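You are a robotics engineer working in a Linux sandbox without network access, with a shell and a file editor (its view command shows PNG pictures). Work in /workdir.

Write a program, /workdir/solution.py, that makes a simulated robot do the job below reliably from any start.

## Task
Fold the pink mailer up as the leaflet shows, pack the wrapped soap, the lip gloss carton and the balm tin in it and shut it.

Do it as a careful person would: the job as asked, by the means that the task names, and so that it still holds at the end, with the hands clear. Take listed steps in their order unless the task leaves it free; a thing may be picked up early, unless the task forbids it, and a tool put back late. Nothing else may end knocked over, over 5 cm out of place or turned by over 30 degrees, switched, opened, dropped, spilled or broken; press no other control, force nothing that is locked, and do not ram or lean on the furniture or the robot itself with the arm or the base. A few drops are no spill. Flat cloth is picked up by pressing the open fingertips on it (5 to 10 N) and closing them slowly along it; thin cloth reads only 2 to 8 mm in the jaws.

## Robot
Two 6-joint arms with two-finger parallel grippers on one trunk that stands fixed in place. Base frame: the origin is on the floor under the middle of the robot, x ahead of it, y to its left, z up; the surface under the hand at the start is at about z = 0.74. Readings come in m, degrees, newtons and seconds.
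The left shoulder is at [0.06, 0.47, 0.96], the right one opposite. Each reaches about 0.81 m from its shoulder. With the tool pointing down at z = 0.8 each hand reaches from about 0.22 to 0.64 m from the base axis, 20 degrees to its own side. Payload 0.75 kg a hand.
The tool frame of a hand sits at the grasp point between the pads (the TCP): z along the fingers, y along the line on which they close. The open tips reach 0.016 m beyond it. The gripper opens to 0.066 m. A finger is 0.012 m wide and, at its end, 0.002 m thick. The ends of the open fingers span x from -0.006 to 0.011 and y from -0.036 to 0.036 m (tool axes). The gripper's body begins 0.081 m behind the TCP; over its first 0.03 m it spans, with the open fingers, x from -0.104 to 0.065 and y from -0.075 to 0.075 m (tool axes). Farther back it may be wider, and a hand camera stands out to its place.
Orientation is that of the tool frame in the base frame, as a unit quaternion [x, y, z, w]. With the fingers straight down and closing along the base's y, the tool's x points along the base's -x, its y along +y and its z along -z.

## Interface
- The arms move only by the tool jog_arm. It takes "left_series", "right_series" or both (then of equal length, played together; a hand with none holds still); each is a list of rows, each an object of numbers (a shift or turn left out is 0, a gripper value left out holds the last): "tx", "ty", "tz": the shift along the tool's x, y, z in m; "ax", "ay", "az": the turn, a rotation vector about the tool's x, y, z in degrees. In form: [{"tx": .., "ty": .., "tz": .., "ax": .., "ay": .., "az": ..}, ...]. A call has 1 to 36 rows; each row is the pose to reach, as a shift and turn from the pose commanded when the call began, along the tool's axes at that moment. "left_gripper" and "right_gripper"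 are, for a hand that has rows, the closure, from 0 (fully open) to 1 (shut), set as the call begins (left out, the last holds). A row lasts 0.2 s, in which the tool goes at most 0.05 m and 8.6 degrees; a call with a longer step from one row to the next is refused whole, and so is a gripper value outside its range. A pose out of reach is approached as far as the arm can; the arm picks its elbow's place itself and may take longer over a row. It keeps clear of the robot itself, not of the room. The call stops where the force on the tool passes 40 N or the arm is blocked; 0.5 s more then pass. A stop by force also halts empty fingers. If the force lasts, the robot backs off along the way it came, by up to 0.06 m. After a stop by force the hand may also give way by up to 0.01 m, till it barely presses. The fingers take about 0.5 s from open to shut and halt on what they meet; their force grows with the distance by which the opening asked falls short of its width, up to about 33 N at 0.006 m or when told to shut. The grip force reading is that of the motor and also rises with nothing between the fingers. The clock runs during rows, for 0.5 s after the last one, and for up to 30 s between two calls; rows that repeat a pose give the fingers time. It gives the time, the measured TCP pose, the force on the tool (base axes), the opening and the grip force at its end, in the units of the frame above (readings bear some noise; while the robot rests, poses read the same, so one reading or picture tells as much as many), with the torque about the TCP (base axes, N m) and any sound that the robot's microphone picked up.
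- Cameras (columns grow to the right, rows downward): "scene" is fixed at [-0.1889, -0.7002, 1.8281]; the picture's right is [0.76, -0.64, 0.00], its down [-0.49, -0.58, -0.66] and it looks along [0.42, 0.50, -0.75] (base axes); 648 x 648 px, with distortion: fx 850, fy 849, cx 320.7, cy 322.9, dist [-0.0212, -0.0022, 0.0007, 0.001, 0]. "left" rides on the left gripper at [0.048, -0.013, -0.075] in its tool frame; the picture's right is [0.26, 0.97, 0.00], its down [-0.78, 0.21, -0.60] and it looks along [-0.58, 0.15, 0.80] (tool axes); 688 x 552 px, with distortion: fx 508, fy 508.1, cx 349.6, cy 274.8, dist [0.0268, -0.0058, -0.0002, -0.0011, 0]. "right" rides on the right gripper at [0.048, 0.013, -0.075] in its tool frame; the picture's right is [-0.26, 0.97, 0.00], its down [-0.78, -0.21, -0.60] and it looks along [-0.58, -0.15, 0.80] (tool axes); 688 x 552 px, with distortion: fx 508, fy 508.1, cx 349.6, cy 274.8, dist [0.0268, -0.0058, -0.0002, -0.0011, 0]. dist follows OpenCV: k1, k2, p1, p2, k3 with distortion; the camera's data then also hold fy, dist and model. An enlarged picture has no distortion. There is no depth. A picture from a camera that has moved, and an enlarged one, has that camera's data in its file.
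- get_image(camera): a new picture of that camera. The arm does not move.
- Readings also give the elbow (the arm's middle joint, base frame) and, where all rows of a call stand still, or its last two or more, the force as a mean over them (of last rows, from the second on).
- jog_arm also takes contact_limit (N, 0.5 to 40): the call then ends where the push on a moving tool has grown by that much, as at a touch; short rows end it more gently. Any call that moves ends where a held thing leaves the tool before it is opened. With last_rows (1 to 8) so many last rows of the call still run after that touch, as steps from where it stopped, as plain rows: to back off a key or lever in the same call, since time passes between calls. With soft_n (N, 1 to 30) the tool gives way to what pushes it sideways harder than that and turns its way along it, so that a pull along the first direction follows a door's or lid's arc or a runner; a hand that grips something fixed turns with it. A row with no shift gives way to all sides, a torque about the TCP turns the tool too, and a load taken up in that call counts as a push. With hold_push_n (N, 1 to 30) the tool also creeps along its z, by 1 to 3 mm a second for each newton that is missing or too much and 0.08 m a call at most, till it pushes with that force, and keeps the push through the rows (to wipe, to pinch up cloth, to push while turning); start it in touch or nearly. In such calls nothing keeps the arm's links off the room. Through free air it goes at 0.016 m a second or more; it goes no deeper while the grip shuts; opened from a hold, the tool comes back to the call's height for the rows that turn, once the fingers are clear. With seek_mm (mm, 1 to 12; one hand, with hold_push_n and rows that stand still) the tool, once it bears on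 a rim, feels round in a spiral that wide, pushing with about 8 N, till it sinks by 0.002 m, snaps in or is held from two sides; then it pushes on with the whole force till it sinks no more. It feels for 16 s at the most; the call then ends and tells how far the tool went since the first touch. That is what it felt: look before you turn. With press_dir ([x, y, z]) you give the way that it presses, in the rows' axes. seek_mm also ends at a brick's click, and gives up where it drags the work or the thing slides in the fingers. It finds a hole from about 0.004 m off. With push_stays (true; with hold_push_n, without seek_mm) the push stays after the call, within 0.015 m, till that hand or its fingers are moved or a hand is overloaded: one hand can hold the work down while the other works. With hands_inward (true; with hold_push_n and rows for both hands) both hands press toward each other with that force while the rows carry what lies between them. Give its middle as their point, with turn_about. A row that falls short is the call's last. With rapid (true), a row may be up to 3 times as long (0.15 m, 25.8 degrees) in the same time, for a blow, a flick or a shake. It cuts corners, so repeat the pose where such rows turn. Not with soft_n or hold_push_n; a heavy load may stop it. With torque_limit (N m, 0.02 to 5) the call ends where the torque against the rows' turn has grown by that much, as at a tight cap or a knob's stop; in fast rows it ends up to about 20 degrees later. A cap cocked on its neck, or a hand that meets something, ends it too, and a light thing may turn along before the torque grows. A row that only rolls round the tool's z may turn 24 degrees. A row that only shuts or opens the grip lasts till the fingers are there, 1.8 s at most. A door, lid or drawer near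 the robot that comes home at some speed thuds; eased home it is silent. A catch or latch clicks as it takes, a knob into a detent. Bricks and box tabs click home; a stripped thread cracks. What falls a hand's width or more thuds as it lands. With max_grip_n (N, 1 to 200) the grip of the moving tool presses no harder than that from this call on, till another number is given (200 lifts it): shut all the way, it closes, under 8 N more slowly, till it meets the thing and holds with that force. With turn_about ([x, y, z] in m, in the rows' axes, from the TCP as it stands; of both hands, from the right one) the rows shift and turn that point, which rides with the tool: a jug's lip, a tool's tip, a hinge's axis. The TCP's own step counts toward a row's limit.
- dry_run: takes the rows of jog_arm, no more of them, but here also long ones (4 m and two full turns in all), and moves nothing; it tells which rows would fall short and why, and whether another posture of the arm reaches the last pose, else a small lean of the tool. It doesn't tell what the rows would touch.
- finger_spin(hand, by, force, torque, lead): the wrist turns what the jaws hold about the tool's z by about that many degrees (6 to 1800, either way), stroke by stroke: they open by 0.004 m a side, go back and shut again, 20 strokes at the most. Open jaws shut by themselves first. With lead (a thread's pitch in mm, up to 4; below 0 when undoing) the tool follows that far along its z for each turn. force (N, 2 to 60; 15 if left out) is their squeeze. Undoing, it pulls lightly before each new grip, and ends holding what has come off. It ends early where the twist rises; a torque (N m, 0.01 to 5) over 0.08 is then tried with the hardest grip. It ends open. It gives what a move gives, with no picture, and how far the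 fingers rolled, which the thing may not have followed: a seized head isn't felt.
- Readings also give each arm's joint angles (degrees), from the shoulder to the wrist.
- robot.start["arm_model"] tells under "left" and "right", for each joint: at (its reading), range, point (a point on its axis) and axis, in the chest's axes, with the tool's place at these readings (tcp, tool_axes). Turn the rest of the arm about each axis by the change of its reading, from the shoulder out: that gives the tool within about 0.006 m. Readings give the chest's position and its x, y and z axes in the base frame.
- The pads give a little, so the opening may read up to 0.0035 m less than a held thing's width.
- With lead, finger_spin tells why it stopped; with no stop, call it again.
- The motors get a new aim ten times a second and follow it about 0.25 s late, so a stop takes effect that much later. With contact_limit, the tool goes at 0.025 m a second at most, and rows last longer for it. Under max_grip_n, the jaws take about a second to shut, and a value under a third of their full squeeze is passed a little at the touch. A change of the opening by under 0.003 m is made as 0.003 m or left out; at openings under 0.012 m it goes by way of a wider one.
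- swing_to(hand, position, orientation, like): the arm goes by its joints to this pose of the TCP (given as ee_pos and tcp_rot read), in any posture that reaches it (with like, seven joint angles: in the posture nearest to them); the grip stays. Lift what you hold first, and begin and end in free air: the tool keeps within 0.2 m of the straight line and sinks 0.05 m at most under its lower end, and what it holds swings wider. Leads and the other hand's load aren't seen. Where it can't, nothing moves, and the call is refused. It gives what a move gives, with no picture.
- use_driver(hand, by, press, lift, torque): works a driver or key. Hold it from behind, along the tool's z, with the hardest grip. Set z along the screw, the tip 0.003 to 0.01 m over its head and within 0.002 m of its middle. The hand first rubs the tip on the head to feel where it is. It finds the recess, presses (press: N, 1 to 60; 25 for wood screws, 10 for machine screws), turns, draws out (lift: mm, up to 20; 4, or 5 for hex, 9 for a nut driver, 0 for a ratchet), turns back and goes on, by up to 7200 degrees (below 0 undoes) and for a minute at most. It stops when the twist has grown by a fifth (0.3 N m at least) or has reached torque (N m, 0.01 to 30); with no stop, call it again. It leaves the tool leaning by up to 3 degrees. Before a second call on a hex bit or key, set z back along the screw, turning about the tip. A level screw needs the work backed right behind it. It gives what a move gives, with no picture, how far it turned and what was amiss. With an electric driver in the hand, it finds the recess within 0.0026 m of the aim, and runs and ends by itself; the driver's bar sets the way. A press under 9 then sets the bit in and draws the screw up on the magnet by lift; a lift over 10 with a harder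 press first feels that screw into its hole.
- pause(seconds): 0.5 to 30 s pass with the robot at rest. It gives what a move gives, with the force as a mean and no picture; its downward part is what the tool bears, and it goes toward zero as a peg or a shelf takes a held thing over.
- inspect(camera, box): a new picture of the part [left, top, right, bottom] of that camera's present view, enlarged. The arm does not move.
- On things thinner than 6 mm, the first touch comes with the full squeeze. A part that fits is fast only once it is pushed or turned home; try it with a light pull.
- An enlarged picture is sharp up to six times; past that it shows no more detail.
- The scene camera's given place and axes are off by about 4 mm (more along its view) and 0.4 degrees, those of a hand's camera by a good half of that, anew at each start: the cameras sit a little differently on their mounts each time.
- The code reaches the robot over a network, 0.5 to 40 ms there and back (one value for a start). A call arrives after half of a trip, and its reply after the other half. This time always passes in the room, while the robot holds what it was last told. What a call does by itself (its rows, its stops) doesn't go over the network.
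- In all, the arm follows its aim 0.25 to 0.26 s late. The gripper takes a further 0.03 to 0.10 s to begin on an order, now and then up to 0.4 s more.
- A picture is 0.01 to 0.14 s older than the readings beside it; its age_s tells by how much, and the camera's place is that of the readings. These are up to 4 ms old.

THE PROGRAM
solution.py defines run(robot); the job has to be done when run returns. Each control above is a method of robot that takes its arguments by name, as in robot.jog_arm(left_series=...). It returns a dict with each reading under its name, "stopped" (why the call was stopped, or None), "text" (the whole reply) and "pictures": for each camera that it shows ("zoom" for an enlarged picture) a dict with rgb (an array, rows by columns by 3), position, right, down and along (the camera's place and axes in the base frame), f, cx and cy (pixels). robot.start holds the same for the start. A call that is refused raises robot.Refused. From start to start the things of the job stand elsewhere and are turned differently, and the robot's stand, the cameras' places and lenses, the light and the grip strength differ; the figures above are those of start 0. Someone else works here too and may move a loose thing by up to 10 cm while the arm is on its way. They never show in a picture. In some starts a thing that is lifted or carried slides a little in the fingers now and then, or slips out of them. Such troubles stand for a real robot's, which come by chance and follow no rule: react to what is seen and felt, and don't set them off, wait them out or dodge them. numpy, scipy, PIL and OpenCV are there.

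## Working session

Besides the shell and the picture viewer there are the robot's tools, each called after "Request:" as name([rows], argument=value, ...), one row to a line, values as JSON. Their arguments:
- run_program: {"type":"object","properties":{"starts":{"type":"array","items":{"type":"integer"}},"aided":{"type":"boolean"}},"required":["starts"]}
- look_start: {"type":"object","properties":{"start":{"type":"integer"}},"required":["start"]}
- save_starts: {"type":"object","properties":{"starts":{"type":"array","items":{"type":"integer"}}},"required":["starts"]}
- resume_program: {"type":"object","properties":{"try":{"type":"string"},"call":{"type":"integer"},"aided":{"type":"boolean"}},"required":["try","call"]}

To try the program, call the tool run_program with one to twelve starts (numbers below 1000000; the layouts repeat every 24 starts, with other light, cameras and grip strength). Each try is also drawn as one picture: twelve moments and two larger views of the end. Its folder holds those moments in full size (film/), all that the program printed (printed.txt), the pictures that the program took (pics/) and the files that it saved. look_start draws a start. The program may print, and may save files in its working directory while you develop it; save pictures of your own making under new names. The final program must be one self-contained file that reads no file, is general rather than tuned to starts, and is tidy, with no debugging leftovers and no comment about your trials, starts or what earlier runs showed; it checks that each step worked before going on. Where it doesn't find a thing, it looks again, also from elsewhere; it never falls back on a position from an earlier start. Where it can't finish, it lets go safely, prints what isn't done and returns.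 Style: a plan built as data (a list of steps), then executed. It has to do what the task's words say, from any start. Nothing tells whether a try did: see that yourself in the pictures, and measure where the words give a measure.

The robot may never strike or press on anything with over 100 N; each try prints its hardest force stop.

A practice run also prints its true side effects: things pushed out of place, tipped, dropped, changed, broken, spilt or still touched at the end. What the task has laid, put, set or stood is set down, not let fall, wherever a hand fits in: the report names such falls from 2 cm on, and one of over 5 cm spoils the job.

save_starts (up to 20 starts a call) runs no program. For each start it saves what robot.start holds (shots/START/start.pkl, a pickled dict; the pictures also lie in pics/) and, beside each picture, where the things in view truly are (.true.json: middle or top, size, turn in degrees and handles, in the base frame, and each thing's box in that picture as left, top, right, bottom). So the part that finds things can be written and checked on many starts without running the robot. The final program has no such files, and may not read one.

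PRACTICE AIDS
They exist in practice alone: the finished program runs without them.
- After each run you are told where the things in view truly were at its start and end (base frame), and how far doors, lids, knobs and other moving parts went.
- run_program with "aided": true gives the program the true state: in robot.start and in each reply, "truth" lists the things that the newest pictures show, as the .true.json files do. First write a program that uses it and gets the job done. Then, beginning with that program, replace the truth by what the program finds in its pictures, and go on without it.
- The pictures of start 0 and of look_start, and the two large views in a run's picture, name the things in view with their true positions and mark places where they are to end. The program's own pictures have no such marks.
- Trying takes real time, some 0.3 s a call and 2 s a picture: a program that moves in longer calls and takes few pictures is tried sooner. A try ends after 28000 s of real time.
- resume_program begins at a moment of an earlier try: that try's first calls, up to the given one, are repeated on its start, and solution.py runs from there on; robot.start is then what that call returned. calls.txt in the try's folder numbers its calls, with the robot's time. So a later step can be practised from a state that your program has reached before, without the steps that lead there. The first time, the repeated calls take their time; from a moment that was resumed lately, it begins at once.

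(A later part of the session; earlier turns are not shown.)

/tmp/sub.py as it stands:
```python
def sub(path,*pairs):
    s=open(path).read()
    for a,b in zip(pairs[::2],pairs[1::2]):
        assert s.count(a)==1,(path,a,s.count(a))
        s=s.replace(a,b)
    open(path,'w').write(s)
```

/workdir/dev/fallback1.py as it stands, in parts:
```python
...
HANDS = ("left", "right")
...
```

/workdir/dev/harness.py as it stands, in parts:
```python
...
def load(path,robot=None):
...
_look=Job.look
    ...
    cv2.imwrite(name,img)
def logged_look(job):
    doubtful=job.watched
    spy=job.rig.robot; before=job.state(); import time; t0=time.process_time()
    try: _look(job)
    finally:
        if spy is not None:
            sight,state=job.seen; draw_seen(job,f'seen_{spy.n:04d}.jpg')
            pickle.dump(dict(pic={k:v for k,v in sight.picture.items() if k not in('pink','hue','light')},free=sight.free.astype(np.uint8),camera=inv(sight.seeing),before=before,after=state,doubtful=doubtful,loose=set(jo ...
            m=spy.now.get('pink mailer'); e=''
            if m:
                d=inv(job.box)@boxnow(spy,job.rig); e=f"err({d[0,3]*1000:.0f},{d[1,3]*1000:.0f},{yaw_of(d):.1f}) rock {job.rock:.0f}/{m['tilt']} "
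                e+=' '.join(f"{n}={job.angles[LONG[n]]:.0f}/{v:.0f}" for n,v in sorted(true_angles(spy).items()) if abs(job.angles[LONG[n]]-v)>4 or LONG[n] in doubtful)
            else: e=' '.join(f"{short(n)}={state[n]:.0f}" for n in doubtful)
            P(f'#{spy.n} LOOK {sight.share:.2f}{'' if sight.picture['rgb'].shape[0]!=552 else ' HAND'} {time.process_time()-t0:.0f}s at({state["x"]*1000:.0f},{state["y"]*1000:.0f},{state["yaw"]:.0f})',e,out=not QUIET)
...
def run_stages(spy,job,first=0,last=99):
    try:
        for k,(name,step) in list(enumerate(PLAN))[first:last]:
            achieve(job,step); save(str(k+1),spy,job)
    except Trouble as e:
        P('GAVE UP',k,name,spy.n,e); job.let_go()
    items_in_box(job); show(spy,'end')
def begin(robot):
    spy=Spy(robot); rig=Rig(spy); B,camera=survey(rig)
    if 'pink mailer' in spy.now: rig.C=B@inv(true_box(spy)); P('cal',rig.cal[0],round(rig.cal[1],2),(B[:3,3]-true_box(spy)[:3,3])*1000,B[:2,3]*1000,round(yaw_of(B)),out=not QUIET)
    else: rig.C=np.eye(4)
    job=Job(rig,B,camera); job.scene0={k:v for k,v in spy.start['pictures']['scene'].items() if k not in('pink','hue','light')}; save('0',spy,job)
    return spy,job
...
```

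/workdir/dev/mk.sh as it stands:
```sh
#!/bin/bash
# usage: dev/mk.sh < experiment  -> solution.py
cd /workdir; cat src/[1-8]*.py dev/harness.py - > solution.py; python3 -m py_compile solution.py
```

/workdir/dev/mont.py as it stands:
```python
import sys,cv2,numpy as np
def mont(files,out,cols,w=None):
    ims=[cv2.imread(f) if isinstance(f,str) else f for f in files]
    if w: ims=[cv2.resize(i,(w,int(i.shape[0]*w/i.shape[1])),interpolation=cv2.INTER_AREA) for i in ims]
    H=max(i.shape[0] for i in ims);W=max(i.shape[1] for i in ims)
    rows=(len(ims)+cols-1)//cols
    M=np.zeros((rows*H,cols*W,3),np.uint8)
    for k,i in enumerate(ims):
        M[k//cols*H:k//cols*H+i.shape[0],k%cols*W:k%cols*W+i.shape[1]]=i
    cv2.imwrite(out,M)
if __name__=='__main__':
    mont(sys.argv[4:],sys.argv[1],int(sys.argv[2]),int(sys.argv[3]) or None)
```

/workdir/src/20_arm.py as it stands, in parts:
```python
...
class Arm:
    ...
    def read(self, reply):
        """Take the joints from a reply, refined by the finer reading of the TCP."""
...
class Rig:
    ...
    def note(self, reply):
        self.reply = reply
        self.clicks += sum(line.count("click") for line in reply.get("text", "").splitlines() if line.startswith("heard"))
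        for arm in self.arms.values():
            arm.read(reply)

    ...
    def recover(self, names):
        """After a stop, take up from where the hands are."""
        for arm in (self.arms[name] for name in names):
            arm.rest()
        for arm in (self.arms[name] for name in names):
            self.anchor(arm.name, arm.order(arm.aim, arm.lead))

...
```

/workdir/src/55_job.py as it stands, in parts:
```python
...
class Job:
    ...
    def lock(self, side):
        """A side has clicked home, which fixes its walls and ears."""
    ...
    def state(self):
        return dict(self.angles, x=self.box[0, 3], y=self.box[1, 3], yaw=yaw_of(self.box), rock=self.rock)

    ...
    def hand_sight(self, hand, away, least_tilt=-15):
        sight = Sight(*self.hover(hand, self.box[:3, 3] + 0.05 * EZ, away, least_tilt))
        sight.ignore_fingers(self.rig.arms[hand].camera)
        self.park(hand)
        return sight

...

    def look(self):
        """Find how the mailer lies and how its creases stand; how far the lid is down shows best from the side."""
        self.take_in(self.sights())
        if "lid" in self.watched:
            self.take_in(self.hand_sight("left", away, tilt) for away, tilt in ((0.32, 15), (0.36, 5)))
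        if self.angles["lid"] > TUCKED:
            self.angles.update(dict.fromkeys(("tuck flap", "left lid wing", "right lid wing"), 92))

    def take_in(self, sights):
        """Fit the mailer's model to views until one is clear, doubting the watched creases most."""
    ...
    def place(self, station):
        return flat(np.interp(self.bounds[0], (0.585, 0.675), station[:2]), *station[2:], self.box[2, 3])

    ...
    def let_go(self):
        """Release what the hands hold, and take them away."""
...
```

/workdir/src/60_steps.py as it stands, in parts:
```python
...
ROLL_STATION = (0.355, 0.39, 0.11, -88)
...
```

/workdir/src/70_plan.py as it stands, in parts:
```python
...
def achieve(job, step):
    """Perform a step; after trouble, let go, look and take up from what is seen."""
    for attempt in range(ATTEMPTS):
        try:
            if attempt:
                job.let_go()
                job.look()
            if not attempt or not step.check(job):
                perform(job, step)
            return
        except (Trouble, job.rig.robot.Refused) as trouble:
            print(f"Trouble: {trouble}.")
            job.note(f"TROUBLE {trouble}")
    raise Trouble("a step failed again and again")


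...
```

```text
truly, at the start (base frame, m): pink mailer middle [0.409, 0.287, 0.741], turned -56.0 degrees; wrapped soap middle [0.451, -0.255, 0.755], turned 170.0 degrees; pink mailer inside top [0.413, 0.29, 0.743], turned -56.0 degrees; lip gloss carton middle [0.465, -0.171, 0.755], turned 170.0 degrees; balm tin middle [0.478, -0.092, 0.754], turned 170.0 degrees; pink mailer right front ear middle [0.401, 0.141, 0.741], turned to -0.0 degrees (shut 90.0, open 0.0); pink mailer front wall middle [0.335, 0.236, 0.741], turned to 0.0 degrees (shut 90.0, open 0.0); project board middle [0.465, -0.171, 0.743], turned 170.0 degrees; pink mailer right outer wall middle [0.48, 0.184, 0.741], turned to -0.0 degrees (shut 90.0, open 0.0); pink mailer right wall top middle [0.5, 0.156, 0.741], turned to 0.0 degrees (shut 90.0, open 0.0); pink mailer left front ear middle [0.27, 0.333, 0.741], turned to -0.0 degrees (shut 90.0, open 0.0); pink mailer right inner wall middle [0.519, 0.127, 0.741], turned to 0.0 degrees (shut 90.0, open 0.0); pink mailer left outer wall middle [0.339, 0.391, 0.741], turned to -0.0 degrees (shut 90.0, open 0.0); pink mailer right back ear middle [0.549, 0.242, 0.741], turned to 0.0 degrees (shut 90.0, open 0.0); pink mailer back wall middle [0.484, 0.339, 0.741], turned to -0.0 degrees (shut 90.0, open 0.0); pink mailer left wall top middle [0.319, 0.419, 0.741], turned to 0.0 degrees (shut 90.0, open 0.0)
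truly, at the end (base frame, m): pink mailer middle [0.376, 0.118, 0.741], turned -26.0 degrees; pillow mist middle [0.486, -0.62, 0.786], turned -90.0 degrees; pink mailer left wall top middle [0.295, 0.158, 0.805], turned to 80.1 degrees (shut 90.0, open 0.0); project board middle [0.465, -0.171, 0.743], turned 170.0 degrees; pink mailer left outer wall middle [0.292, 0.159, 0.773], turned to 89.6 degrees (shut 90.0, open 0.0); pink mailer left lid wing middle [0.302, 0.155, 0.779], turned to 89.4 degrees (shut 90.0, open 0.0); pink mailer left inner wall middle [0.298, 0.156, 0.775], turned to 99.1 degrees (shut 90.0, open 0.0); pink mailer back wall middle [0.402, 0.17, 0.773], turned to 91.2 degrees (shut 90.0, open 0.0); pink mailer lid middle [0.376, 0.118, 0.802], turned to 91.1 degrees (shut 90.0, open 0.0); pink mailer left front ear middle [0.28, 0.128, 0.772], turned to 89.5 degrees (shut 90.0, open 0.0); earplugs middle [0.476, -0.7, 0.752], turned -78.0 degrees
truly, parts that move: pink mailer right front ear turns from 90 (shut) to 0 (open) degrees: -0 at the start, -2.7 to 144.2 on the way, 89.5 at the end; pink mailer front wall turns from 90 (shut) to 0 (open) degrees: 0 at the start, -0.6 to 136.6 on the way, 89.2 at the end; pink mailer right outer wall turns from 90 (shut) to 0 (open) degrees: -0 at the start, -0.1 to 90.4 on the way, 89.6 at the end; pink mailer right wall top turns from 90 (shut) to 0 (open) degrees: 0 at the start, -0.1 to 99.3 on the way, 84.8 at the end; pink mailer left front ear turns from 90 (shut) to 0 (open) degrees: -0 at the start, -2.7 to 155.9 on the way, 89.5 at the end; pink mailer right inner wall turns from 90 (shut) to 0 (open) degrees: 0 at the start, 0 to 109 on the way, 94.5 at the end; pink mailer left outer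 wall turns from 90 (shut) to 0 (open) degrees: -0 at the start, -0 to 90.4 on the way, 89.6 at the end; pink mailer right back ear turns from 90 (shut) to 0 (open) degrees: 0 at the start, -26.4 to 144.8 on the way, 89.5 at the end
The mailer is folded, packed and shut.

start 2020: the program ran to its end; ended at 1082 s after 459 calls; force stops 0; side effects: none; picture: runs/112_start2020/film.png
truly, at the start (base frame, m): pink mailer middle [0.365, 0.237, 0.741], turned -61.0 degrees; wrapped soap middle [0.398, -0.297, 0.755], turned -158.0 degrees; pink mailer inside top [0.368, 0.238, 0.743], turned -61.0 degrees; lip gloss carton middle [0.366, -0.218, 0.755], turned -158.0 degrees; balm tin middle [0.336, -0.144, 0.754], turned -158.0 degrees; pink mailer right outer wall middle [0.424, 0.127, 0.741], turned to -0.0 degrees (shut 90.0, open 0.0); pink mailer front wall middle [0.285, 0.193, 0.741], turned to 0.0 degrees (shut 90.0, open 0.0); pink mailer right front ear middle [0.342, 0.092, 0.741], turned to -0.0 degrees (shut 90.0, open 0.0); project board middle [0.366, -0.218, 0.743], turned -158.0 degrees; pink mailer back wall middle [0.444, 0.28, 0.741], turned to -0.0 degrees (shut 90.0, open 0.0); pink mailer right wall top middle [0.441, 0.096, 0.741], turned to 0.0 degrees (shut 90.0, open 0.0); pink mailer right back ear middle [0.499, 0.177, 0.741], turned to 0.0 degrees (shut 90.0, open 0.0); pink mailer right inner wall middle [0.458, 0.066, 0.741], turned to 0.0 degrees (shut 90.0, open 0.0); pink mailer left outer wall middle [0.305, 0.346, 0.741], turned to -0.0 degrees (shut 90.0, open 0.0); pink mailer left front ear middle [0.231, 0.296, 0.741], turned to -0.0 degrees (shut 90.0, open 0.0); pink mailer left back ear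 middle [0.388, 0.381, 0.741], turned to 0.0 degrees (shut 90.0, open 0.0)
truly, at the end (base frame, m): pink mailer middle [0.373, 0.105, 0.741], turned -28.0 degrees; pillow mist middle [0.386, -0.67, 0.786], turned -90.0 degrees; project board middle [0.366, -0.218, 0.743], turned -158.0 degrees; pink mailer left wall top middle [0.293, 0.147, 0.805], turned to 80.6 degrees (shut 90.0, open 0.0); earplugs middle [0.376, -0.75, 0.752], turned -78.0 degrees; pink mailer back wall middle [0.4, 0.156, 0.773], turned to 91.2 degrees (shut 90.0, open 0.0); pink mailer left lid wing middle [0.3, 0.144, 0.779], turned to 89.1 degrees (shut 90.0, open 0.0); pink mailer left outer wall middle [0.29, 0.148, 0.773], turned to 89.6 degrees (shut 90.0, open 0.0); pink mailer left inner wall middle [0.296, 0.145, 0.775], turned to 98.6 degrees (shut 90.0, open 0.0); pink mailer lid middle [0.373, 0.105, 0.802], turned to 91.1 degrees (shut 90.0, open 0.0); tray middle [0.556, -0.7, 0.757], turned -90.0 degrees; pink mailer left front ear middle [0.277, 0.118, 0.772], turned to 89.5 degrees (shut 90.0, open 0.0)
truly, parts that move: pink mailer right outer wall turns from 90 (shut) to 0 (open) degrees: -0 at the start, -0.1 to 90.5 on the way, 89.7 at the end; pink mailer front wall turns from 90 (shut) to 0 (open) degrees: 0 at the start, 0 to 138.5 on the way, 89.2 at the end; pink mailer right front ear turns from 90 (shut) to 0 (open) degrees: -0 at the start, -5.4 to 147.4 on the way, 89.5 at the end; pink mailer back wall turns from 90 (shut) to 0 (open) degrees: -0 at the start, -0 to 146.6 on the way, 91.2 at the end; pink mailer right wall top turns from 90 (shut) to 0 (open) degrees: 0 at the start, 0 to 99 on the way, 79.6 at the end; pink mailer right back ear turns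 from 90 (shut) to 0 (open) degrees: 0 at the start, -24.7 to 146.3 on the way, 89.5 at the end; pink mailer right inner wall turns from 90 (shut) to 0 (open) degrees: 0 at the start, 0 to 107.9 on the way, 99.6 at the end; pink mailer left outer wall turns from 90 (shut) to 0 (open) degrees: -0 at the start, -0 to 90.4 on the way, 89.6 at the end
The mailer is folded, packed and shut.

start 2021: the program ran to its end; ended at 1257 s after 499 calls; force stops 0; side effects: none; picture: runs/112_start2021/film.png
truly, at the start (base frame, m): pink mailer middle [0.3, 0.141, 0.741], turned -105.0 degrees; wrapped soap middle [0.333, -0.195, 0.755], turned 17.0 degrees; pink mailer inside top [0.304, 0.14, 0.743], turned -105.0 degrees; lip gloss carton middle [0.358, -0.277, 0.755], turned 17.0 degrees; balm tin middle [0.382, -0.353, 0.754], turned 17.0 degrees; project board middle [0.358, -0.277, 0.743], turned 17.0 degrees; pink mailer right outer wall middle [0.267, 0.02, 0.741], turned to -0.0 degrees (shut 90.0, open 0.0); pink mailer right wall top middle [0.258, -0.013, 0.741], turned to 0.0 degrees (shut 90.0, open 0.0); pink mailer right back ear middle [0.355, 0.005, 0.741], turned to 0.0 degrees (shut 90.0, open 0.0); pink mailer right inner wall middle [0.249, -0.046, 0.741], turned to 0.0 degrees (shut 90.0, open 0.0); pink mailer right front ear middle [0.183, 0.052, 0.741], turned to -0.0 degrees (shut 90.0, open 0.0); pink mailer back wall middle [0.388, 0.117, 0.741], turned to -0.0 degrees (shut 90.0, open 0.0); pink mailer front wall middle [0.213, 0.165, 0.741], turned to 0.0 degrees (shut 90.0, open 0.0); pink mailer right lid wing middle [0.446, -0.008, 0.741], turned to 0.0 degrees (shut 90.0, open 0.0); pink mailer lid middle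 [0.473, 0.094, 0.741], turned to -0.0 degrees (shut 90.0, open 0.0); pink mailer left outer wall middle [0.333, 0.262, 0.741], turned to -0.0 degrees (shut 90.0, open 0.0)
truly, at the end (base frame, m): pink mailer middle [0.343, 0.099, 0.741], turned -27.0 degrees; pink mailer left wall top middle [0.263, 0.14, 0.805], turned to 80.1 degrees (shut 90.0, open 0.0); pink mailer left outer wall middle [0.26, 0.141, 0.773], turned to 89.6 degrees (shut 90.0, open 0.0); pink mailer left inner wall middle [0.266, 0.138, 0.775], turned to 99.2 degrees (shut 90.0, open 0.0); pink mailer left lid wing middle [0.271, 0.136, 0.779], turned to 92.0 degrees (shut 90.0, open 0.0); project board middle [0.358, -0.277, 0.743], turned 17.0 degrees; pink mailer lid middle [0.344, 0.099, 0.802], turned to 91.1 degrees (shut 90.0, open 0.0); pink mailer back wall middle [0.37, 0.151, 0.773], turned to 91.2 degrees (shut 90.0, open 0.0); pink mailer tuck flap middle [0.318, 0.048, 0.772], turned to 88.5 degrees (shut 90.0, open 0.0); pink mailer front wall middle [0.316, 0.046, 0.773], turned to 89.2 degrees (shut 90.0, open 0.0); pink mailer right wall top middle [0.424, 0.058, 0.805], turned to 83.9 degrees (shut 90.0, open 0.0); pillow mist middle [0.336, -0.77, 0.786], turned -90.0 degrees; pink mailer right lid wing middle [0.415, 0.063, 0.779], turned to 93.8 degrees (shut 90.0, open 0.0); pink mailer right inner wall middle [0.42, 0.059, 0.774], turned to 95.4 degrees (shut 90.0, open 0.0); pink mailer right outer wall middle [0.427, 0.056, 0.773], turned to 89.6 degrees (shut 90.0, open 0.0)
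truly, parts that move: pink mailer right outer wall turns from 90 (shut) to 0 (open) degrees: -0 at the start, -0 to 90.4 on the way, 89.6 at the end; pink mailer right wall top turns from 90 (shut) to 0 (open) degrees: 0 at the start, -0.2 to 99.2 on the way, 83.9 at the end; pink mailer right back ear turns from 90 (shut) to 0 (open) degrees: 0 at the start, -28.2 to 145.7 on the way, 89.5 at the end; pink mailer right inner wall turns from 90 (shut) to 0 (open) degrees: 0 at the start, 0 to 109.5 on the way, 95.4 at the end; pink mailer right front ear turns from 90 (shut) to 0 (open) degrees: -0 at the start, -4.8 to 145.7 on the way, 89.5 at the end; pink mailer back wall turns from 90 (shut) to 0 (open) degrees: -0 at the start, -0 to 148.3 on the way, 91.2 at the end; pink mailer front wall turns from 90 (shut) to 0 (open) degrees: 0 at the start, -0.3 to 138.1 on the way, 89.2 at the end; pink mailer right lid wing turns from 90 (shut) to 0 (open) degrees: 0 at the start, 0 to 161.8 on the way, 93.8 at the end
The mailer is folded, packed and shut.

start 2022: the program ran to its end; ended at 1254 s after 516 calls; force stops 0; side effects: none; picture: runs/112_start2022/film.png
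truly, at the start (base frame, m): pink mailer middle [0.371, 0.141, 0.741], turned -87.0 degrees; wrapped soap middle [0.431, -0.163, 0.755], turned 86.0 degrees; pink mailer inside top [0.375, 0.142, 0.743], turned -87.0 degrees; lip gloss carton middle [0.515, -0.168, 0.755], turned 86.0 degrees; balm tin middle [0.595, -0.174, 0.754], turned 86.0 degrees; pink mailer right inner wall middle [0.382, -0.052, 0.741], turned to 0.0 degrees (shut 90.0, open 0.0); project board middle [0.515, -0.168, 0.743], turned 86.0 degrees; pink mailer right wall top middle [0.38, -0.018, 0.741], turned to 0.0 degrees (shut 90.0, open 0.0); pink mailer front wall middle [0.281, 0.137, 0.741], turned to 0.0 degrees (shut 90.0, open 0.0); pink mailer right outer wall middle [0.378, 0.017, 0.741], turned to -0.0 degrees (shut 90.0, open 0.0); pink mailer right front ear middle [0.288, 0.021, 0.741], turned to -0.0 degrees (shut 90.0, open 0.0); pink mailer back wall middle [0.462, 0.146, 0.741], turned to -0.0 degrees (shut 90.0, open 0.0); pink mailer right back ear middle [0.466, 0.03, 0.741], turned to 0.0 degrees (shut 90.0, open 0.0); pink mailer left front ear middle [0.276, 0.253, 0.741], turned to -0.0 degrees (shut 90.0, open 0.0); pink mailer left outer wall middle [0.364, 0.266, 0.741], turned to -0.0 degrees (shut 90.0, open 0.0); pink mailer left back ear middle [0.454, 0.262, 0.741], turned to 0.0 degrees (shut 90.0, open 0.0)
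truly, at the end (base frame, m): pink mailer middle [0.382, 0.113, 0.741], turned -88.0 degrees; wrapped soap middle [0.431, -0.164, 0.755], turned 87.0 degrees; pink mailer inside top [0.386, 0.113, 0.743], turned -88.0 degrees; balm tin middle [0.595, -0.174, 0.754], turned 87.0 degrees; pink mailer left lid wing middle [0.417, 0.195, 0.863], turned to 93.0 degrees (shut 90.0, open 0.0); pink mailer left wall top middle [0.379, 0.203, 0.805], turned to 80.3 degrees (shut 90.0, open 0.0); pink mailer tuck flap middle [0.445, 0.115, 0.947], turned to 1.0 degrees (shut 90.0, open 0.0); pink mailer left outer wall middle [0.379, 0.206, 0.773], turned to 89.6 degrees (shut 90.0, open 0.0); pink mailer left inner wall middle [0.379, 0.199, 0.775], turned to 99.0 degrees (shut 90.0, open 0.0); pillow mist middle [0.436, -0.67, 0.786], turned -90.0 degrees; pink mailer front wall middle [0.323, 0.111, 0.773], turned to 90.0 degrees (shut 90.0, open 0.0); pink mailer left back ear middle [0.412, 0.204, 0.772], turned to 89.5 degrees (shut 90.0, open 0.0); pink mailer lid middle [0.443, 0.115, 0.862], turned to -1.4 degrees (shut 90.0, open 0.0); pink mailer right lid wing middle [0.423, 0.036, 0.863], turned to 99.3 degrees (shut 90.0, open 0.0); project board middle [0.515, -0.169, 0.743], turned 87.0 degrees; pink mailer right wall top middle [0.385, 0.022, 0.805], turned to 79.6 degrees (shut 90.0, open 0.0)
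truly, parts that move: pink mailer right inner wall turns from 90 (shut) to 0 (open) degrees: 0 at the start, 0 to 105.3 on the way, 99.6 at the end; pink mailer right wall top turns from 90 (shut) to 0 (open) degrees: 0 at the start, 0 to 99.1 on the way, 79.6 at the end; pink mailer front wall turns from 90 (shut) to 0 (open) degrees: 0 at the start, -0.6 to 138.3 on the way, 90 at the end; pink mailer right outer wall turns from 90 (shut) to 0 (open) degrees: -0 at the start, -0.1 to 90.5 on the way, 89.6 at the end; pink mailer right front ear turns from 90 (shut) to 0 (open) degrees: -0 at the start, -5.1 to 145.7 on the way, 89.5 at the end; pink mailer back wall turns from 90 (shut) to 0 (open) degrees: -0 at the start, -0.1 to 147.4 on the way, 89.8 at the end; pink mailer right back ear turns from 90 (shut) to 0 (open) degrees: 0 at the start, -27.2 to 146.1 on the way, 89.5 at the end; pink mailer left front ear turns from 90 (shut) to 0 (open) degrees: -0 at the start, -5.1 to 150.4 on the way, 89.5 at the end
Trouble: fold wing did not come out right.
Trouble: fold wing did not come out right.
Trouble: fold wing did not come out right.
Trouble: fold wing did not come out right.
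Trouble: fold wing did not come out right.
Trouble: fold wing did not come out right.
Trouble: fold wing did not come out right.
Stopped, as a step failed again and again. Not done: fold the lid's right wing, pack the soap, pack the lip gloss carton, pack the balm tin, shut the lid.

start 2023: the program ran to its end; ended at 1046 s after 445 calls; force stops 0; side effects: none; picture: runs/112_start2023/film.png
truly, at the start (base frame, m): pink mailer middle [0.384, 0.16, 0.741], turned -77.0 degrees; wrapped soap middle [0.448, -0.159, 0.755], turned 28.0 degrees; pink mailer inside top [0.388, 0.161, 0.743], turned -77.0 degrees; lip gloss carton middle [0.487, -0.234, 0.755], turned 28.0 degrees; balm tin middle [0.525, -0.305, 0.754], turned 28.0 degrees; pink mailer front wall middle [0.296, 0.14, 0.741], turned to 0.0 degrees (shut 90.0, open 0.0); pink mailer right front ear middle [0.324, 0.027, 0.741], turned to -0.0 degrees (shut 90.0, open 0.0); pink mailer right outer wall middle [0.413, 0.039, 0.741], turned to -0.0 degrees (shut 90.0, open 0.0); pink mailer right wall top middle [0.421, 0.005, 0.741], turned to 0.0 degrees (shut 90.0, open 0.0); pink mailer right inner wall middle [0.428, -0.029, 0.741], turned to 0.0 degrees (shut 90.0, open 0.0); pink mailer back wall middle [0.472, 0.181, 0.741], turned to -0.0 degrees (shut 90.0, open 0.0); pink mailer right back ear middle [0.497, 0.068, 0.741], turned to 0.0 degrees (shut 90.0, open 0.0); pink mailer left front ear middle [0.27, 0.253, 0.741], turned to -0.0 degrees (shut 90.0, open 0.0); pink mailer left outer wall middle [0.355, 0.282, 0.741], turned to -0.0 degrees (shut 90.0, open 0.0); pink mailer left wall top middle [0.347, 0.316, 0.741], turned to 0.0 degrees (shut 90.0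, open 0.0); pink mailer left back ear middle [0.444, 0.294, 0.741], turned to 0.0 degrees (shut 90.0, open 0.0)
truly, at the end (base frame, m): pink mailer middle [0.376, 0.102, 0.741], turned -29.0 degrees; pillow mist middle [0.386, -0.72, 0.786], turned -90.0 degrees; pink mailer left wall top middle [0.297, 0.145, 0.805], turned to 80.3 degrees (shut 90.0, open 0.0); pink mailer left outer wall middle [0.294, 0.147, 0.773], turned to 89.6 degrees (shut 90.0, open 0.0); pink mailer left lid wing middle [0.306, 0.141, 0.779], turned to 92.6 degrees (shut 90.0, open 0.0); pink mailer left inner wall middle [0.3, 0.143, 0.775], turned to 99.0 degrees (shut 90.0, open 0.0); pink mailer back wall middle [0.404, 0.153, 0.773], turned to 91.2 degrees (shut 90.0, open 0.0); pink mailer lid middle [0.376, 0.102, 0.802], turned to 91.1 degrees (shut 90.0, open 0.0); tray middle [0.556, -0.75, 0.757], turned -90.0 degrees; project board middle [0.488, -0.233, 0.743], turned 28.0 degrees
truly, parts that move: pink mailer front wall turns from 90 (shut) to 0 (open) degrees: 0 at the start, 0 to 138 on the way, 89.2 at the end; pink mailer right front ear turns from 90 (shut) to 0 (open) degrees: -0 at the start, -4.7 to 144.7 on the way, 89.5 at the end; pink mailer right outer wall turns from 90 (shut) to 0 (open) degrees: -0 at the start, -0 to 90.4 on the way, 89.7 at the end; pink mailer right wall top turns from 90 (shut) to 0 (open) degrees: 0 at the start, -0.1 to 82.3 on the way, 79.5 at the end; pink mailer right inner wall turns from 90 (shut) to 0 (open) degrees: 0 at the start, 0 to 108.1 on the way, 99.7 at the end; pink mailer back wall turns from 90 (shut) to 0 (open) degrees: -0 at the start, -0 to 144.1 on the way, 91.2 at the end; pink mailer right back ear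 turns from 90 (shut) to 0 (open) degrees: 0 at the start, -18 to 143.3 on the way, 89.5 at the end; pink mailer left front ear turns from 90 (shut) to 0 (open) degrees: -0 at the start, -4.7 to 151.9 on the way, 89.5 at the end
The mailer is folded, packed and shut.

start 2028: the program ran to its end; ended at 1089 s after 461 calls; force stops 0; side effects: none; picture: runs/112_start2028/film.png
truly, at the start (base frame, m): pink mailer middle [0.287, 0.268, 0.741], turned -60.0 degrees; wrapped soap middle [0.372, -0.256, 0.755], turned -158.0 degrees; pink mailer inside top [0.29, 0.27, 0.743], turned -60.0 degrees; lip gloss carton middle [0.34, -0.177, 0.755], turned -158.0 degrees; balm tin middle [0.31, -0.103, 0.754], turned -158.0 degrees; project board middle [0.34, -0.177, 0.743], turned -158.0 degrees; pink mailer right inner wall middle [0.382, 0.099, 0.741], turned to 0.0 degrees (shut 90.0, open 0.0); pink mailer right outer wall middle [0.348, 0.159, 0.741], turned to -0.0 degrees (shut 90.0, open 0.0); pink mailer right back ear middle [0.421, 0.211, 0.741], turned to 0.0 degrees (shut 90.0, open 0.0); pink mailer back wall middle [0.365, 0.313, 0.741], turned to -0.0 degrees (shut 90.0, open 0.0); pink mailer right wall top middle [0.365, 0.129, 0.741], turned to 0.0 degrees (shut 90.0, open 0.0); pink mailer right front ear middle [0.266, 0.123, 0.741], turned to -0.0 degrees (shut 90.0, open 0.0); pink mailer front wall middle [0.208, 0.224, 0.741], turned to 0.0 degrees (shut 90.0, open 0.0); pink mailer right lid wing middle [0.495, 0.265, 0.741], turned to 0.0 degrees (shut 90.0, open 0.0); pink mailer lid middle [0.443, 0.356, 0.741], turned to -0.0 degrees (shut 90.0, open 0.0); pink mailer left back ear middle [0.307, 0.413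, 0.741], turned to 0.0 degrees (shut 90.0, open 0.0)
truly, at the end (base frame, m): pink mailer middle [0.353, 0.1, 0.741], turned -27.0 degrees; pillow mist middle [0.336, -0.62, 0.786], turned -90.0 degrees; project board middle [0.34, -0.177, 0.743], turned -158.0 degrees; pink mailer left wall top middle [0.272, 0.14, 0.805], turned to 80.1 degrees (shut 90.0, open 0.0); tray middle [0.506, -0.65, 0.757], turned -90.0 degrees; pink mailer back wall middle [0.379, 0.152, 0.773], turned to 91.2 degrees (shut 90.0, open 0.0); pink mailer left lid wing middle [0.28, 0.137, 0.779], turned to 89.3 degrees (shut 90.0, open 0.0); pink mailer left outer wall middle [0.27, 0.142, 0.773], turned to 89.6 degrees (shut 90.0, open 0.0); pink mailer left inner wall middle [0.276, 0.139, 0.775], turned to 99.2 degrees (shut 90.0, open 0.0); pink mailer lid middle [0.353, 0.1, 0.802], turned to 91.1 degrees (shut 90.0, open 0.0); pink mailer left front ear middle [0.258, 0.111, 0.772], turned to 89.5 degrees (shut 90.0, open 0.0)
truly, parts that move: pink mailer right inner wall turns from 90 (shut) to 0 (open) degrees: 0 at the start, 0 to 105 on the way, 99.1 at the end; pink mailer right outer wall turns from 90 (shut) to 0 (open) degrees: -0 at the start, -0.2 to 90.5 on the way, 89.6 at the end; pink mailer right back ear turns from 90 (shut) to 0 (open) degrees: 0 at the start, -27.8 to 145.2 on the way, 89.5 at the end; pink mailer back wall turns from 90 (shut) to 0 (open) degrees: -0 at the start, -0 to 147.8 on the way, 91.2 at the end; pink mailer right wall top turns from 90 (shut) to 0 (open) degrees: 0 at the start, 0 to 98.9 on the way, 80.1 at the end; pink mailer right front ear turns from 90 (shut) to 0 (open) degrees: -0 at the start, -3.6 to 147 on the way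, 89.5 at the end; pink mailer front wall turns from 90 (shut) to 0 (open) degrees: 0 at the start, -0.2 to 137.3 on the way, 89.2 at the end; pink mailer right lid wing turns from 90 (shut) to 0 (open) degrees: 0 at the start, 0 to 166.1 on the way, 95.6 at the end
The mailer is folded, packed and shut.
```

```bash
cd /workdir; cp solution.py dev/clean_v3.py
```

```text
(no output)
```

```bash
cd /workdir; cmp solution.py dev/clean_v3.py && echo same; P=runs/112_start2022/pics; ls $P/*.png | sed 's/.*\///' | tail -26 | tr '\n' ' '; python3 dev/mont.py /tmp/m.png 3 520 $(ls $P/*zoom.png | tail -3) $(ls $P/*zoom.png | tail -22 | head -3); F=""; for s in 2013 2014 2015 2016 2017 2018 2019 2020 2021 2022 2023 2028; do F="$F $(ls runs/112_start$s/film/* | tail -1)"; done; echo $F | cut -c1-200; ls runs/112_start2013/film; python3 dev/mont.py /tmp/ends.png 4 380 $F
```

```text
same
257_zoom.png 332_zoom.png 335_zoom.png 382_zoom.png 384_zoom.png 405_zoom.png 407_zoom.png 428_zoom.png 429_zoom.png 431_zoom.png 452_zoom.png 453_zoom.png 455_zoom.png 476_zoom.png 477_zoom.png 479_zoom.png 500_zoom.png 501_zoom.png 503_zoom.png 524_zoom.png 525_zoom.png 527_zoom.png 548_zoom.png 549_zoom.png 551_zoom.png 572_zoom.png runs/112_start2013/film/11_1003s.png runs/112_start2014/film/11_1115s.png runs/112_start2015/film/11_1137s.png runs/112_start2016/film/11_1176s.png runs/112_start2017/film/11_1108s.png runs/112_start2
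00_0s.png
01_36s.png
02_68s.png
03_108s.png
04_159s.png
05_240s.png
06_311s.png
07_443s.png
08_609s.png
09_791s.png
10_884s.png
11_1003s.png
```

View /tmp/m.png

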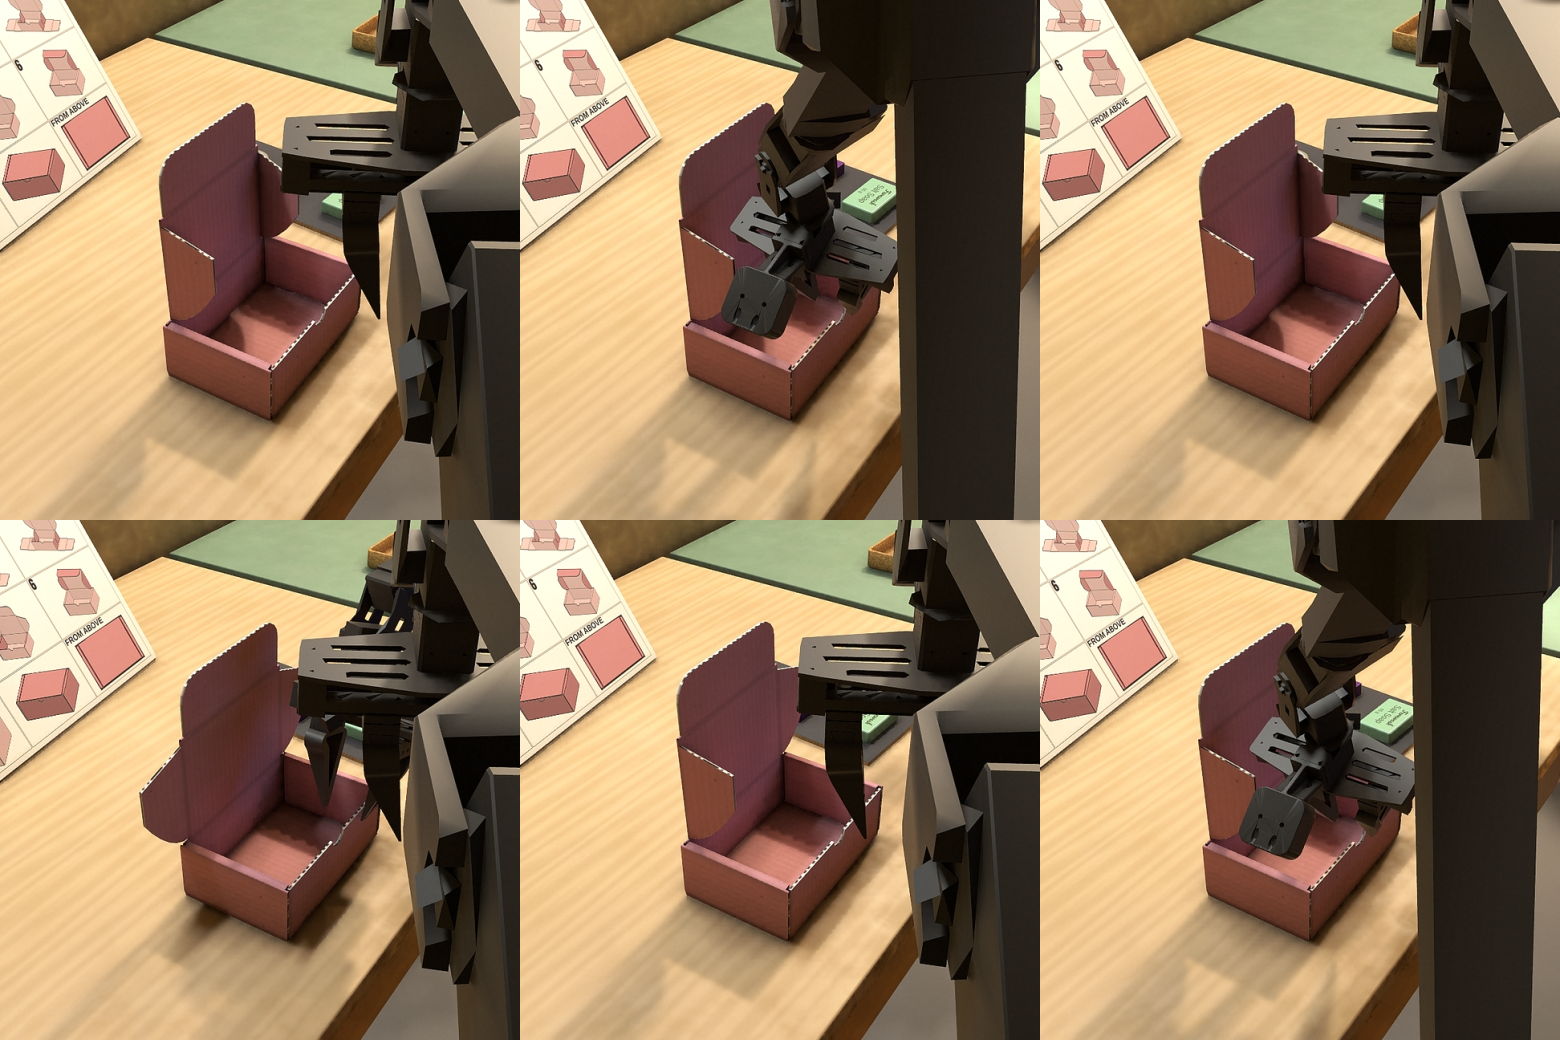

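```bash
cd /workdir; python3 - <<'E'
exec(open('/tmp/sub.py').read())
sub('src/55_job.py',
'''    def look(self):
        """Find how the mailer lies and how its creases stand; how far the lid is down shows best from the side."""
''','''    def look(self, second_opinion=False):
        """Find how the mailer lies and how its creases stand; how far the lid is down shows best from the side.

        The scene camera sees some creases badly, so a second opinion on them may be had from a hand's."""
''',
'''((0.32, 15), (0.36, 5)))
''','''((0.32, 15), (0.36, 5)))
        elif self.watched and second_opinion:
            self.take_in(self.hand_sight(hand, 0.5) for hand in HANDS)
''')
sub('src/70_plan.py','''                job.let_go()
                job.look()
''','''                job.let_go()
                job.look(second_opinion=attempt % 2 == 0)
''')
sub('dev/harness.py','def logged_look(job):','def logged_look(job,**k):','try: _look(job)','try: _look(job,**k)')
E
cat > /tmp/e9.py <<'E'
import glob
def run(robot):
    global QUIET
    if robot.start['time_s']<50:
        QUIET=True; begin(robot); return
    spy,job=load(sorted(glob.glob('/workdir/runs/*_start2022/ck_0.pkl'))[-1][len('/workdir/runs/'):],robot)
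    rig=job.rig; rig.note(robot.start); rig.recover(HANDS)
    for a in rig.arms.values(): a.shut=False
    job.box=job.place(ROLL_STATION); job.lock('right'); job.lock('left')
    job.angles.update({'left lid wing':95}); job.last_seen=job.state(); job.watched=(); job.look()
    run_stages(spy,job,8,13)
E
dev/mk.sh < /tmp/e9.py; grep inspect runs/112_start2022/calls.txt | tail -22 | head -4
```

```text
336 817.9 s inspect
356 865.3 s inspect
358 873.6 s inspect
378 920.1 s inspect
```

Request:
resume_program(try="112_start2022", call=0, aided=true)

```text
refused: call: 1 to 516 in that try
```

View /tmp/ends.png

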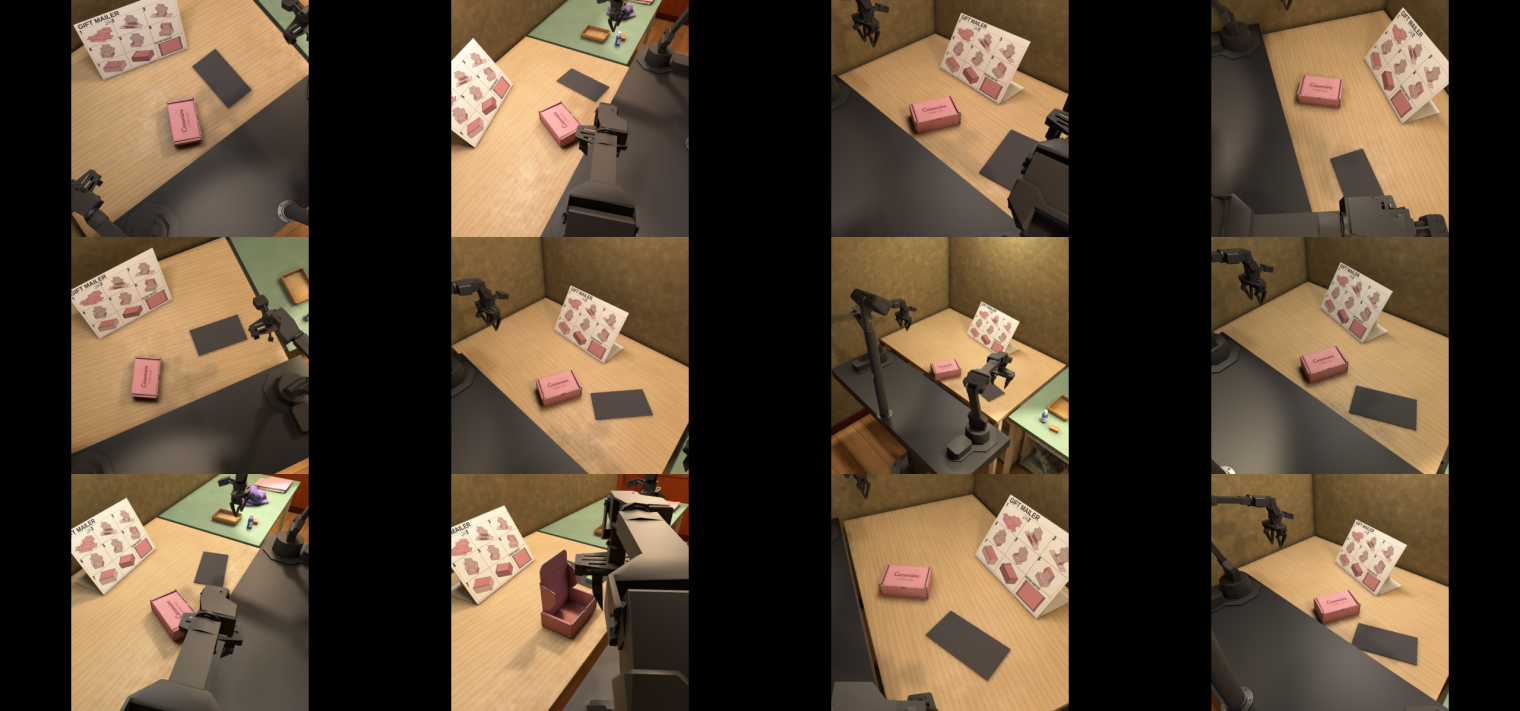

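```bash
cd /workdir; python3 - <<'E'
s=open('/tmp/e9.py').read()
s=s.replace("        QUIET=True; begin(robot); return\n","""        class W:
            def __getattr__(s,k): return getattr(robot,k)
        w=W(); rs=[robot.get_image(camera=c) for c in('left','right','scene')]
        w.start={**robot.start,**rs[-1],'pictures':{k:v for r in rs for k,v in r['pictures'].items()}}
        QUIET=True; begin(w); return
""")
open('/tmp/e9.py','w').write(s)
E
dev/mk.sh < /tmp/e9.py
```

```text
(no output)
```

Request:
resume_program(try="112_start2022", call=1, aided=true)

```text
start 2022: the program ran to its end; ended at 86 s after 39 calls; force stops 0; side effects: none; picture: runs/113_start2022/film.png
truly, at the start (base frame, m): pink mailer middle [0.371, 0.141, 0.741], turned -87.0 degrees; wrapped soap middle [0.431, -0.163, 0.755], turned 86.0 degrees; pink mailer inside top [0.375, 0.142, 0.743], turned -87.0 degrees; lip gloss carton middle [0.515, -0.168, 0.755], turned 86.0 degrees; balm tin middle [0.595, -0.174, 0.754], turned 86.0 degrees; pink mailer right inner wall middle [0.382, -0.052, 0.741], turned to 0.0 degrees (shut 90.0, open 0.0); project board middle [0.515, -0.168, 0.743], turned 86.0 degrees; pink mailer right wall top middle [0.38, -0.018, 0.741], turned to 0.0 degrees (shut 90.0, open 0.0); pink mailer front wall middle [0.281, 0.137, 0.741], turned to 0.0 degrees (shut 90.0, open 0.0); pink mailer right outer wall middle [0.378, 0.017, 0.741], turned to -0.0 degrees (shut 90.0, open 0.0); pink mailer right front ear middle [0.288, 0.021, 0.741], turned to -0.0 degrees (shut 90.0, open 0.0); pink mailer back wall middle [0.462, 0.146, 0.741], turned to -0.0 degrees (shut 90.0, open 0.0); pink mailer right back ear middle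 [0.466, 0.03, 0.741], turned to 0.0 degrees (shut 90.0, open 0.0); pink mailer left front ear middle [0.276, 0.253, 0.741], turned to -0.0 degrees (shut 90.0, open 0.0); pink mailer left outer wall middle [0.364, 0.266, 0.741], turned to -0.0 degrees (shut 90.0, open 0.0); pink mailer left back ear middle [0.454, 0.262, 0.741], turned to 0.0 degrees (shut 90.0, open 0.0)
truly, at the end (base frame, m): pink mailer middle [0.371, 0.141, 0.741], turned -87.0 degrees; wrapped soap middle [0.431, -0.163, 0.755], turned 86.0 degrees; pink mailer inside top [0.375, 0.142, 0.743], turned -87.0 degrees; lip gloss carton middle [0.515, -0.168, 0.755], turned 86.0 degrees; balm tin middle [0.595, -0.174, 0.754], turned 86.0 degrees; pink mailer left front ear middle [0.276, 0.253, 0.741], turned to -0.0 degrees (shut 90.0, open 0.0); pillow mist middle [0.436, -0.67, 0.786], turned -90.0 degrees; pink mailer left wall top middle [0.363, 0.301, 0.741], turned to 0.0 degrees (shut 90.0, open 0.0); pink mailer front wall middle [0.281, 0.137, 0.741], turned to 0.0 degrees (shut 90.0, open 0.0); pink mailer left inner wall middle [0.361, 0.335, 0.741], turned to 0.0 degrees (shut 90.0, open 0.0); pink mailer left outer wall middle [0.364, 0.266, 0.741], turned to -0.0 degrees (shut 90.0, open 0.0); project board middle [0.515, -0.168, 0.743], turned 86.0 degrees; pink mailer left back ear middle [0.454, 0.262, 0.741], turned to 0.0 degrees (shut 90.0, open 0.0); pink mailer right front ear middle [0.288, 0.021, 0.741], turned to -0.0 degrees (shut 90.0, open 0.0); earplugs middle [0.426, -0.75, 0.752], turned -78.0 degrees; pink mailer back wall middle [0.462, 0.146, 0.741], turned to -0.0 degrees (shut 90.0, open 0.0)
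truly, parts that move: pink mailer right inner wall turns from 90 (shut) to 0 (open) degrees: 0 at the start, 0 to 0 on the way, 0 at the end; pink mailer right wall top turns from 90 (shut) to 0 (open) degrees: 0 at the start, 0 to 0 on the way, 0 at the end; pink mailer front wall turns from 90 (shut) to 0 (open) degrees: 0 at the start, 0 to 0 on the way, 0 at the end; pink mailer right outer wall turns from 90 (shut) to 0 (open) degrees: -0 at the start, -0 to -0 on the way, -0 at the end; pink mailer right front ear turns from 90 (shut) to 0 (open) degrees: -0 at the start, -0 to -0 on the way, -0 at the end; pink mailer back wall turns from 90 (shut) to 0 (open) degrees: -0 at the start, -0 to -0 on the way, -0 at the end; pink mailer right back ear turns from 90 (shut) to 0 (open) degrees: 0 at the start, 0 to 0 on the way, 0 at the end; pink mailer left front ear turns from 90 (shut) to 0 (open) degrees: -0 at the start, -0 to -0 on the way, -0 at the end
```

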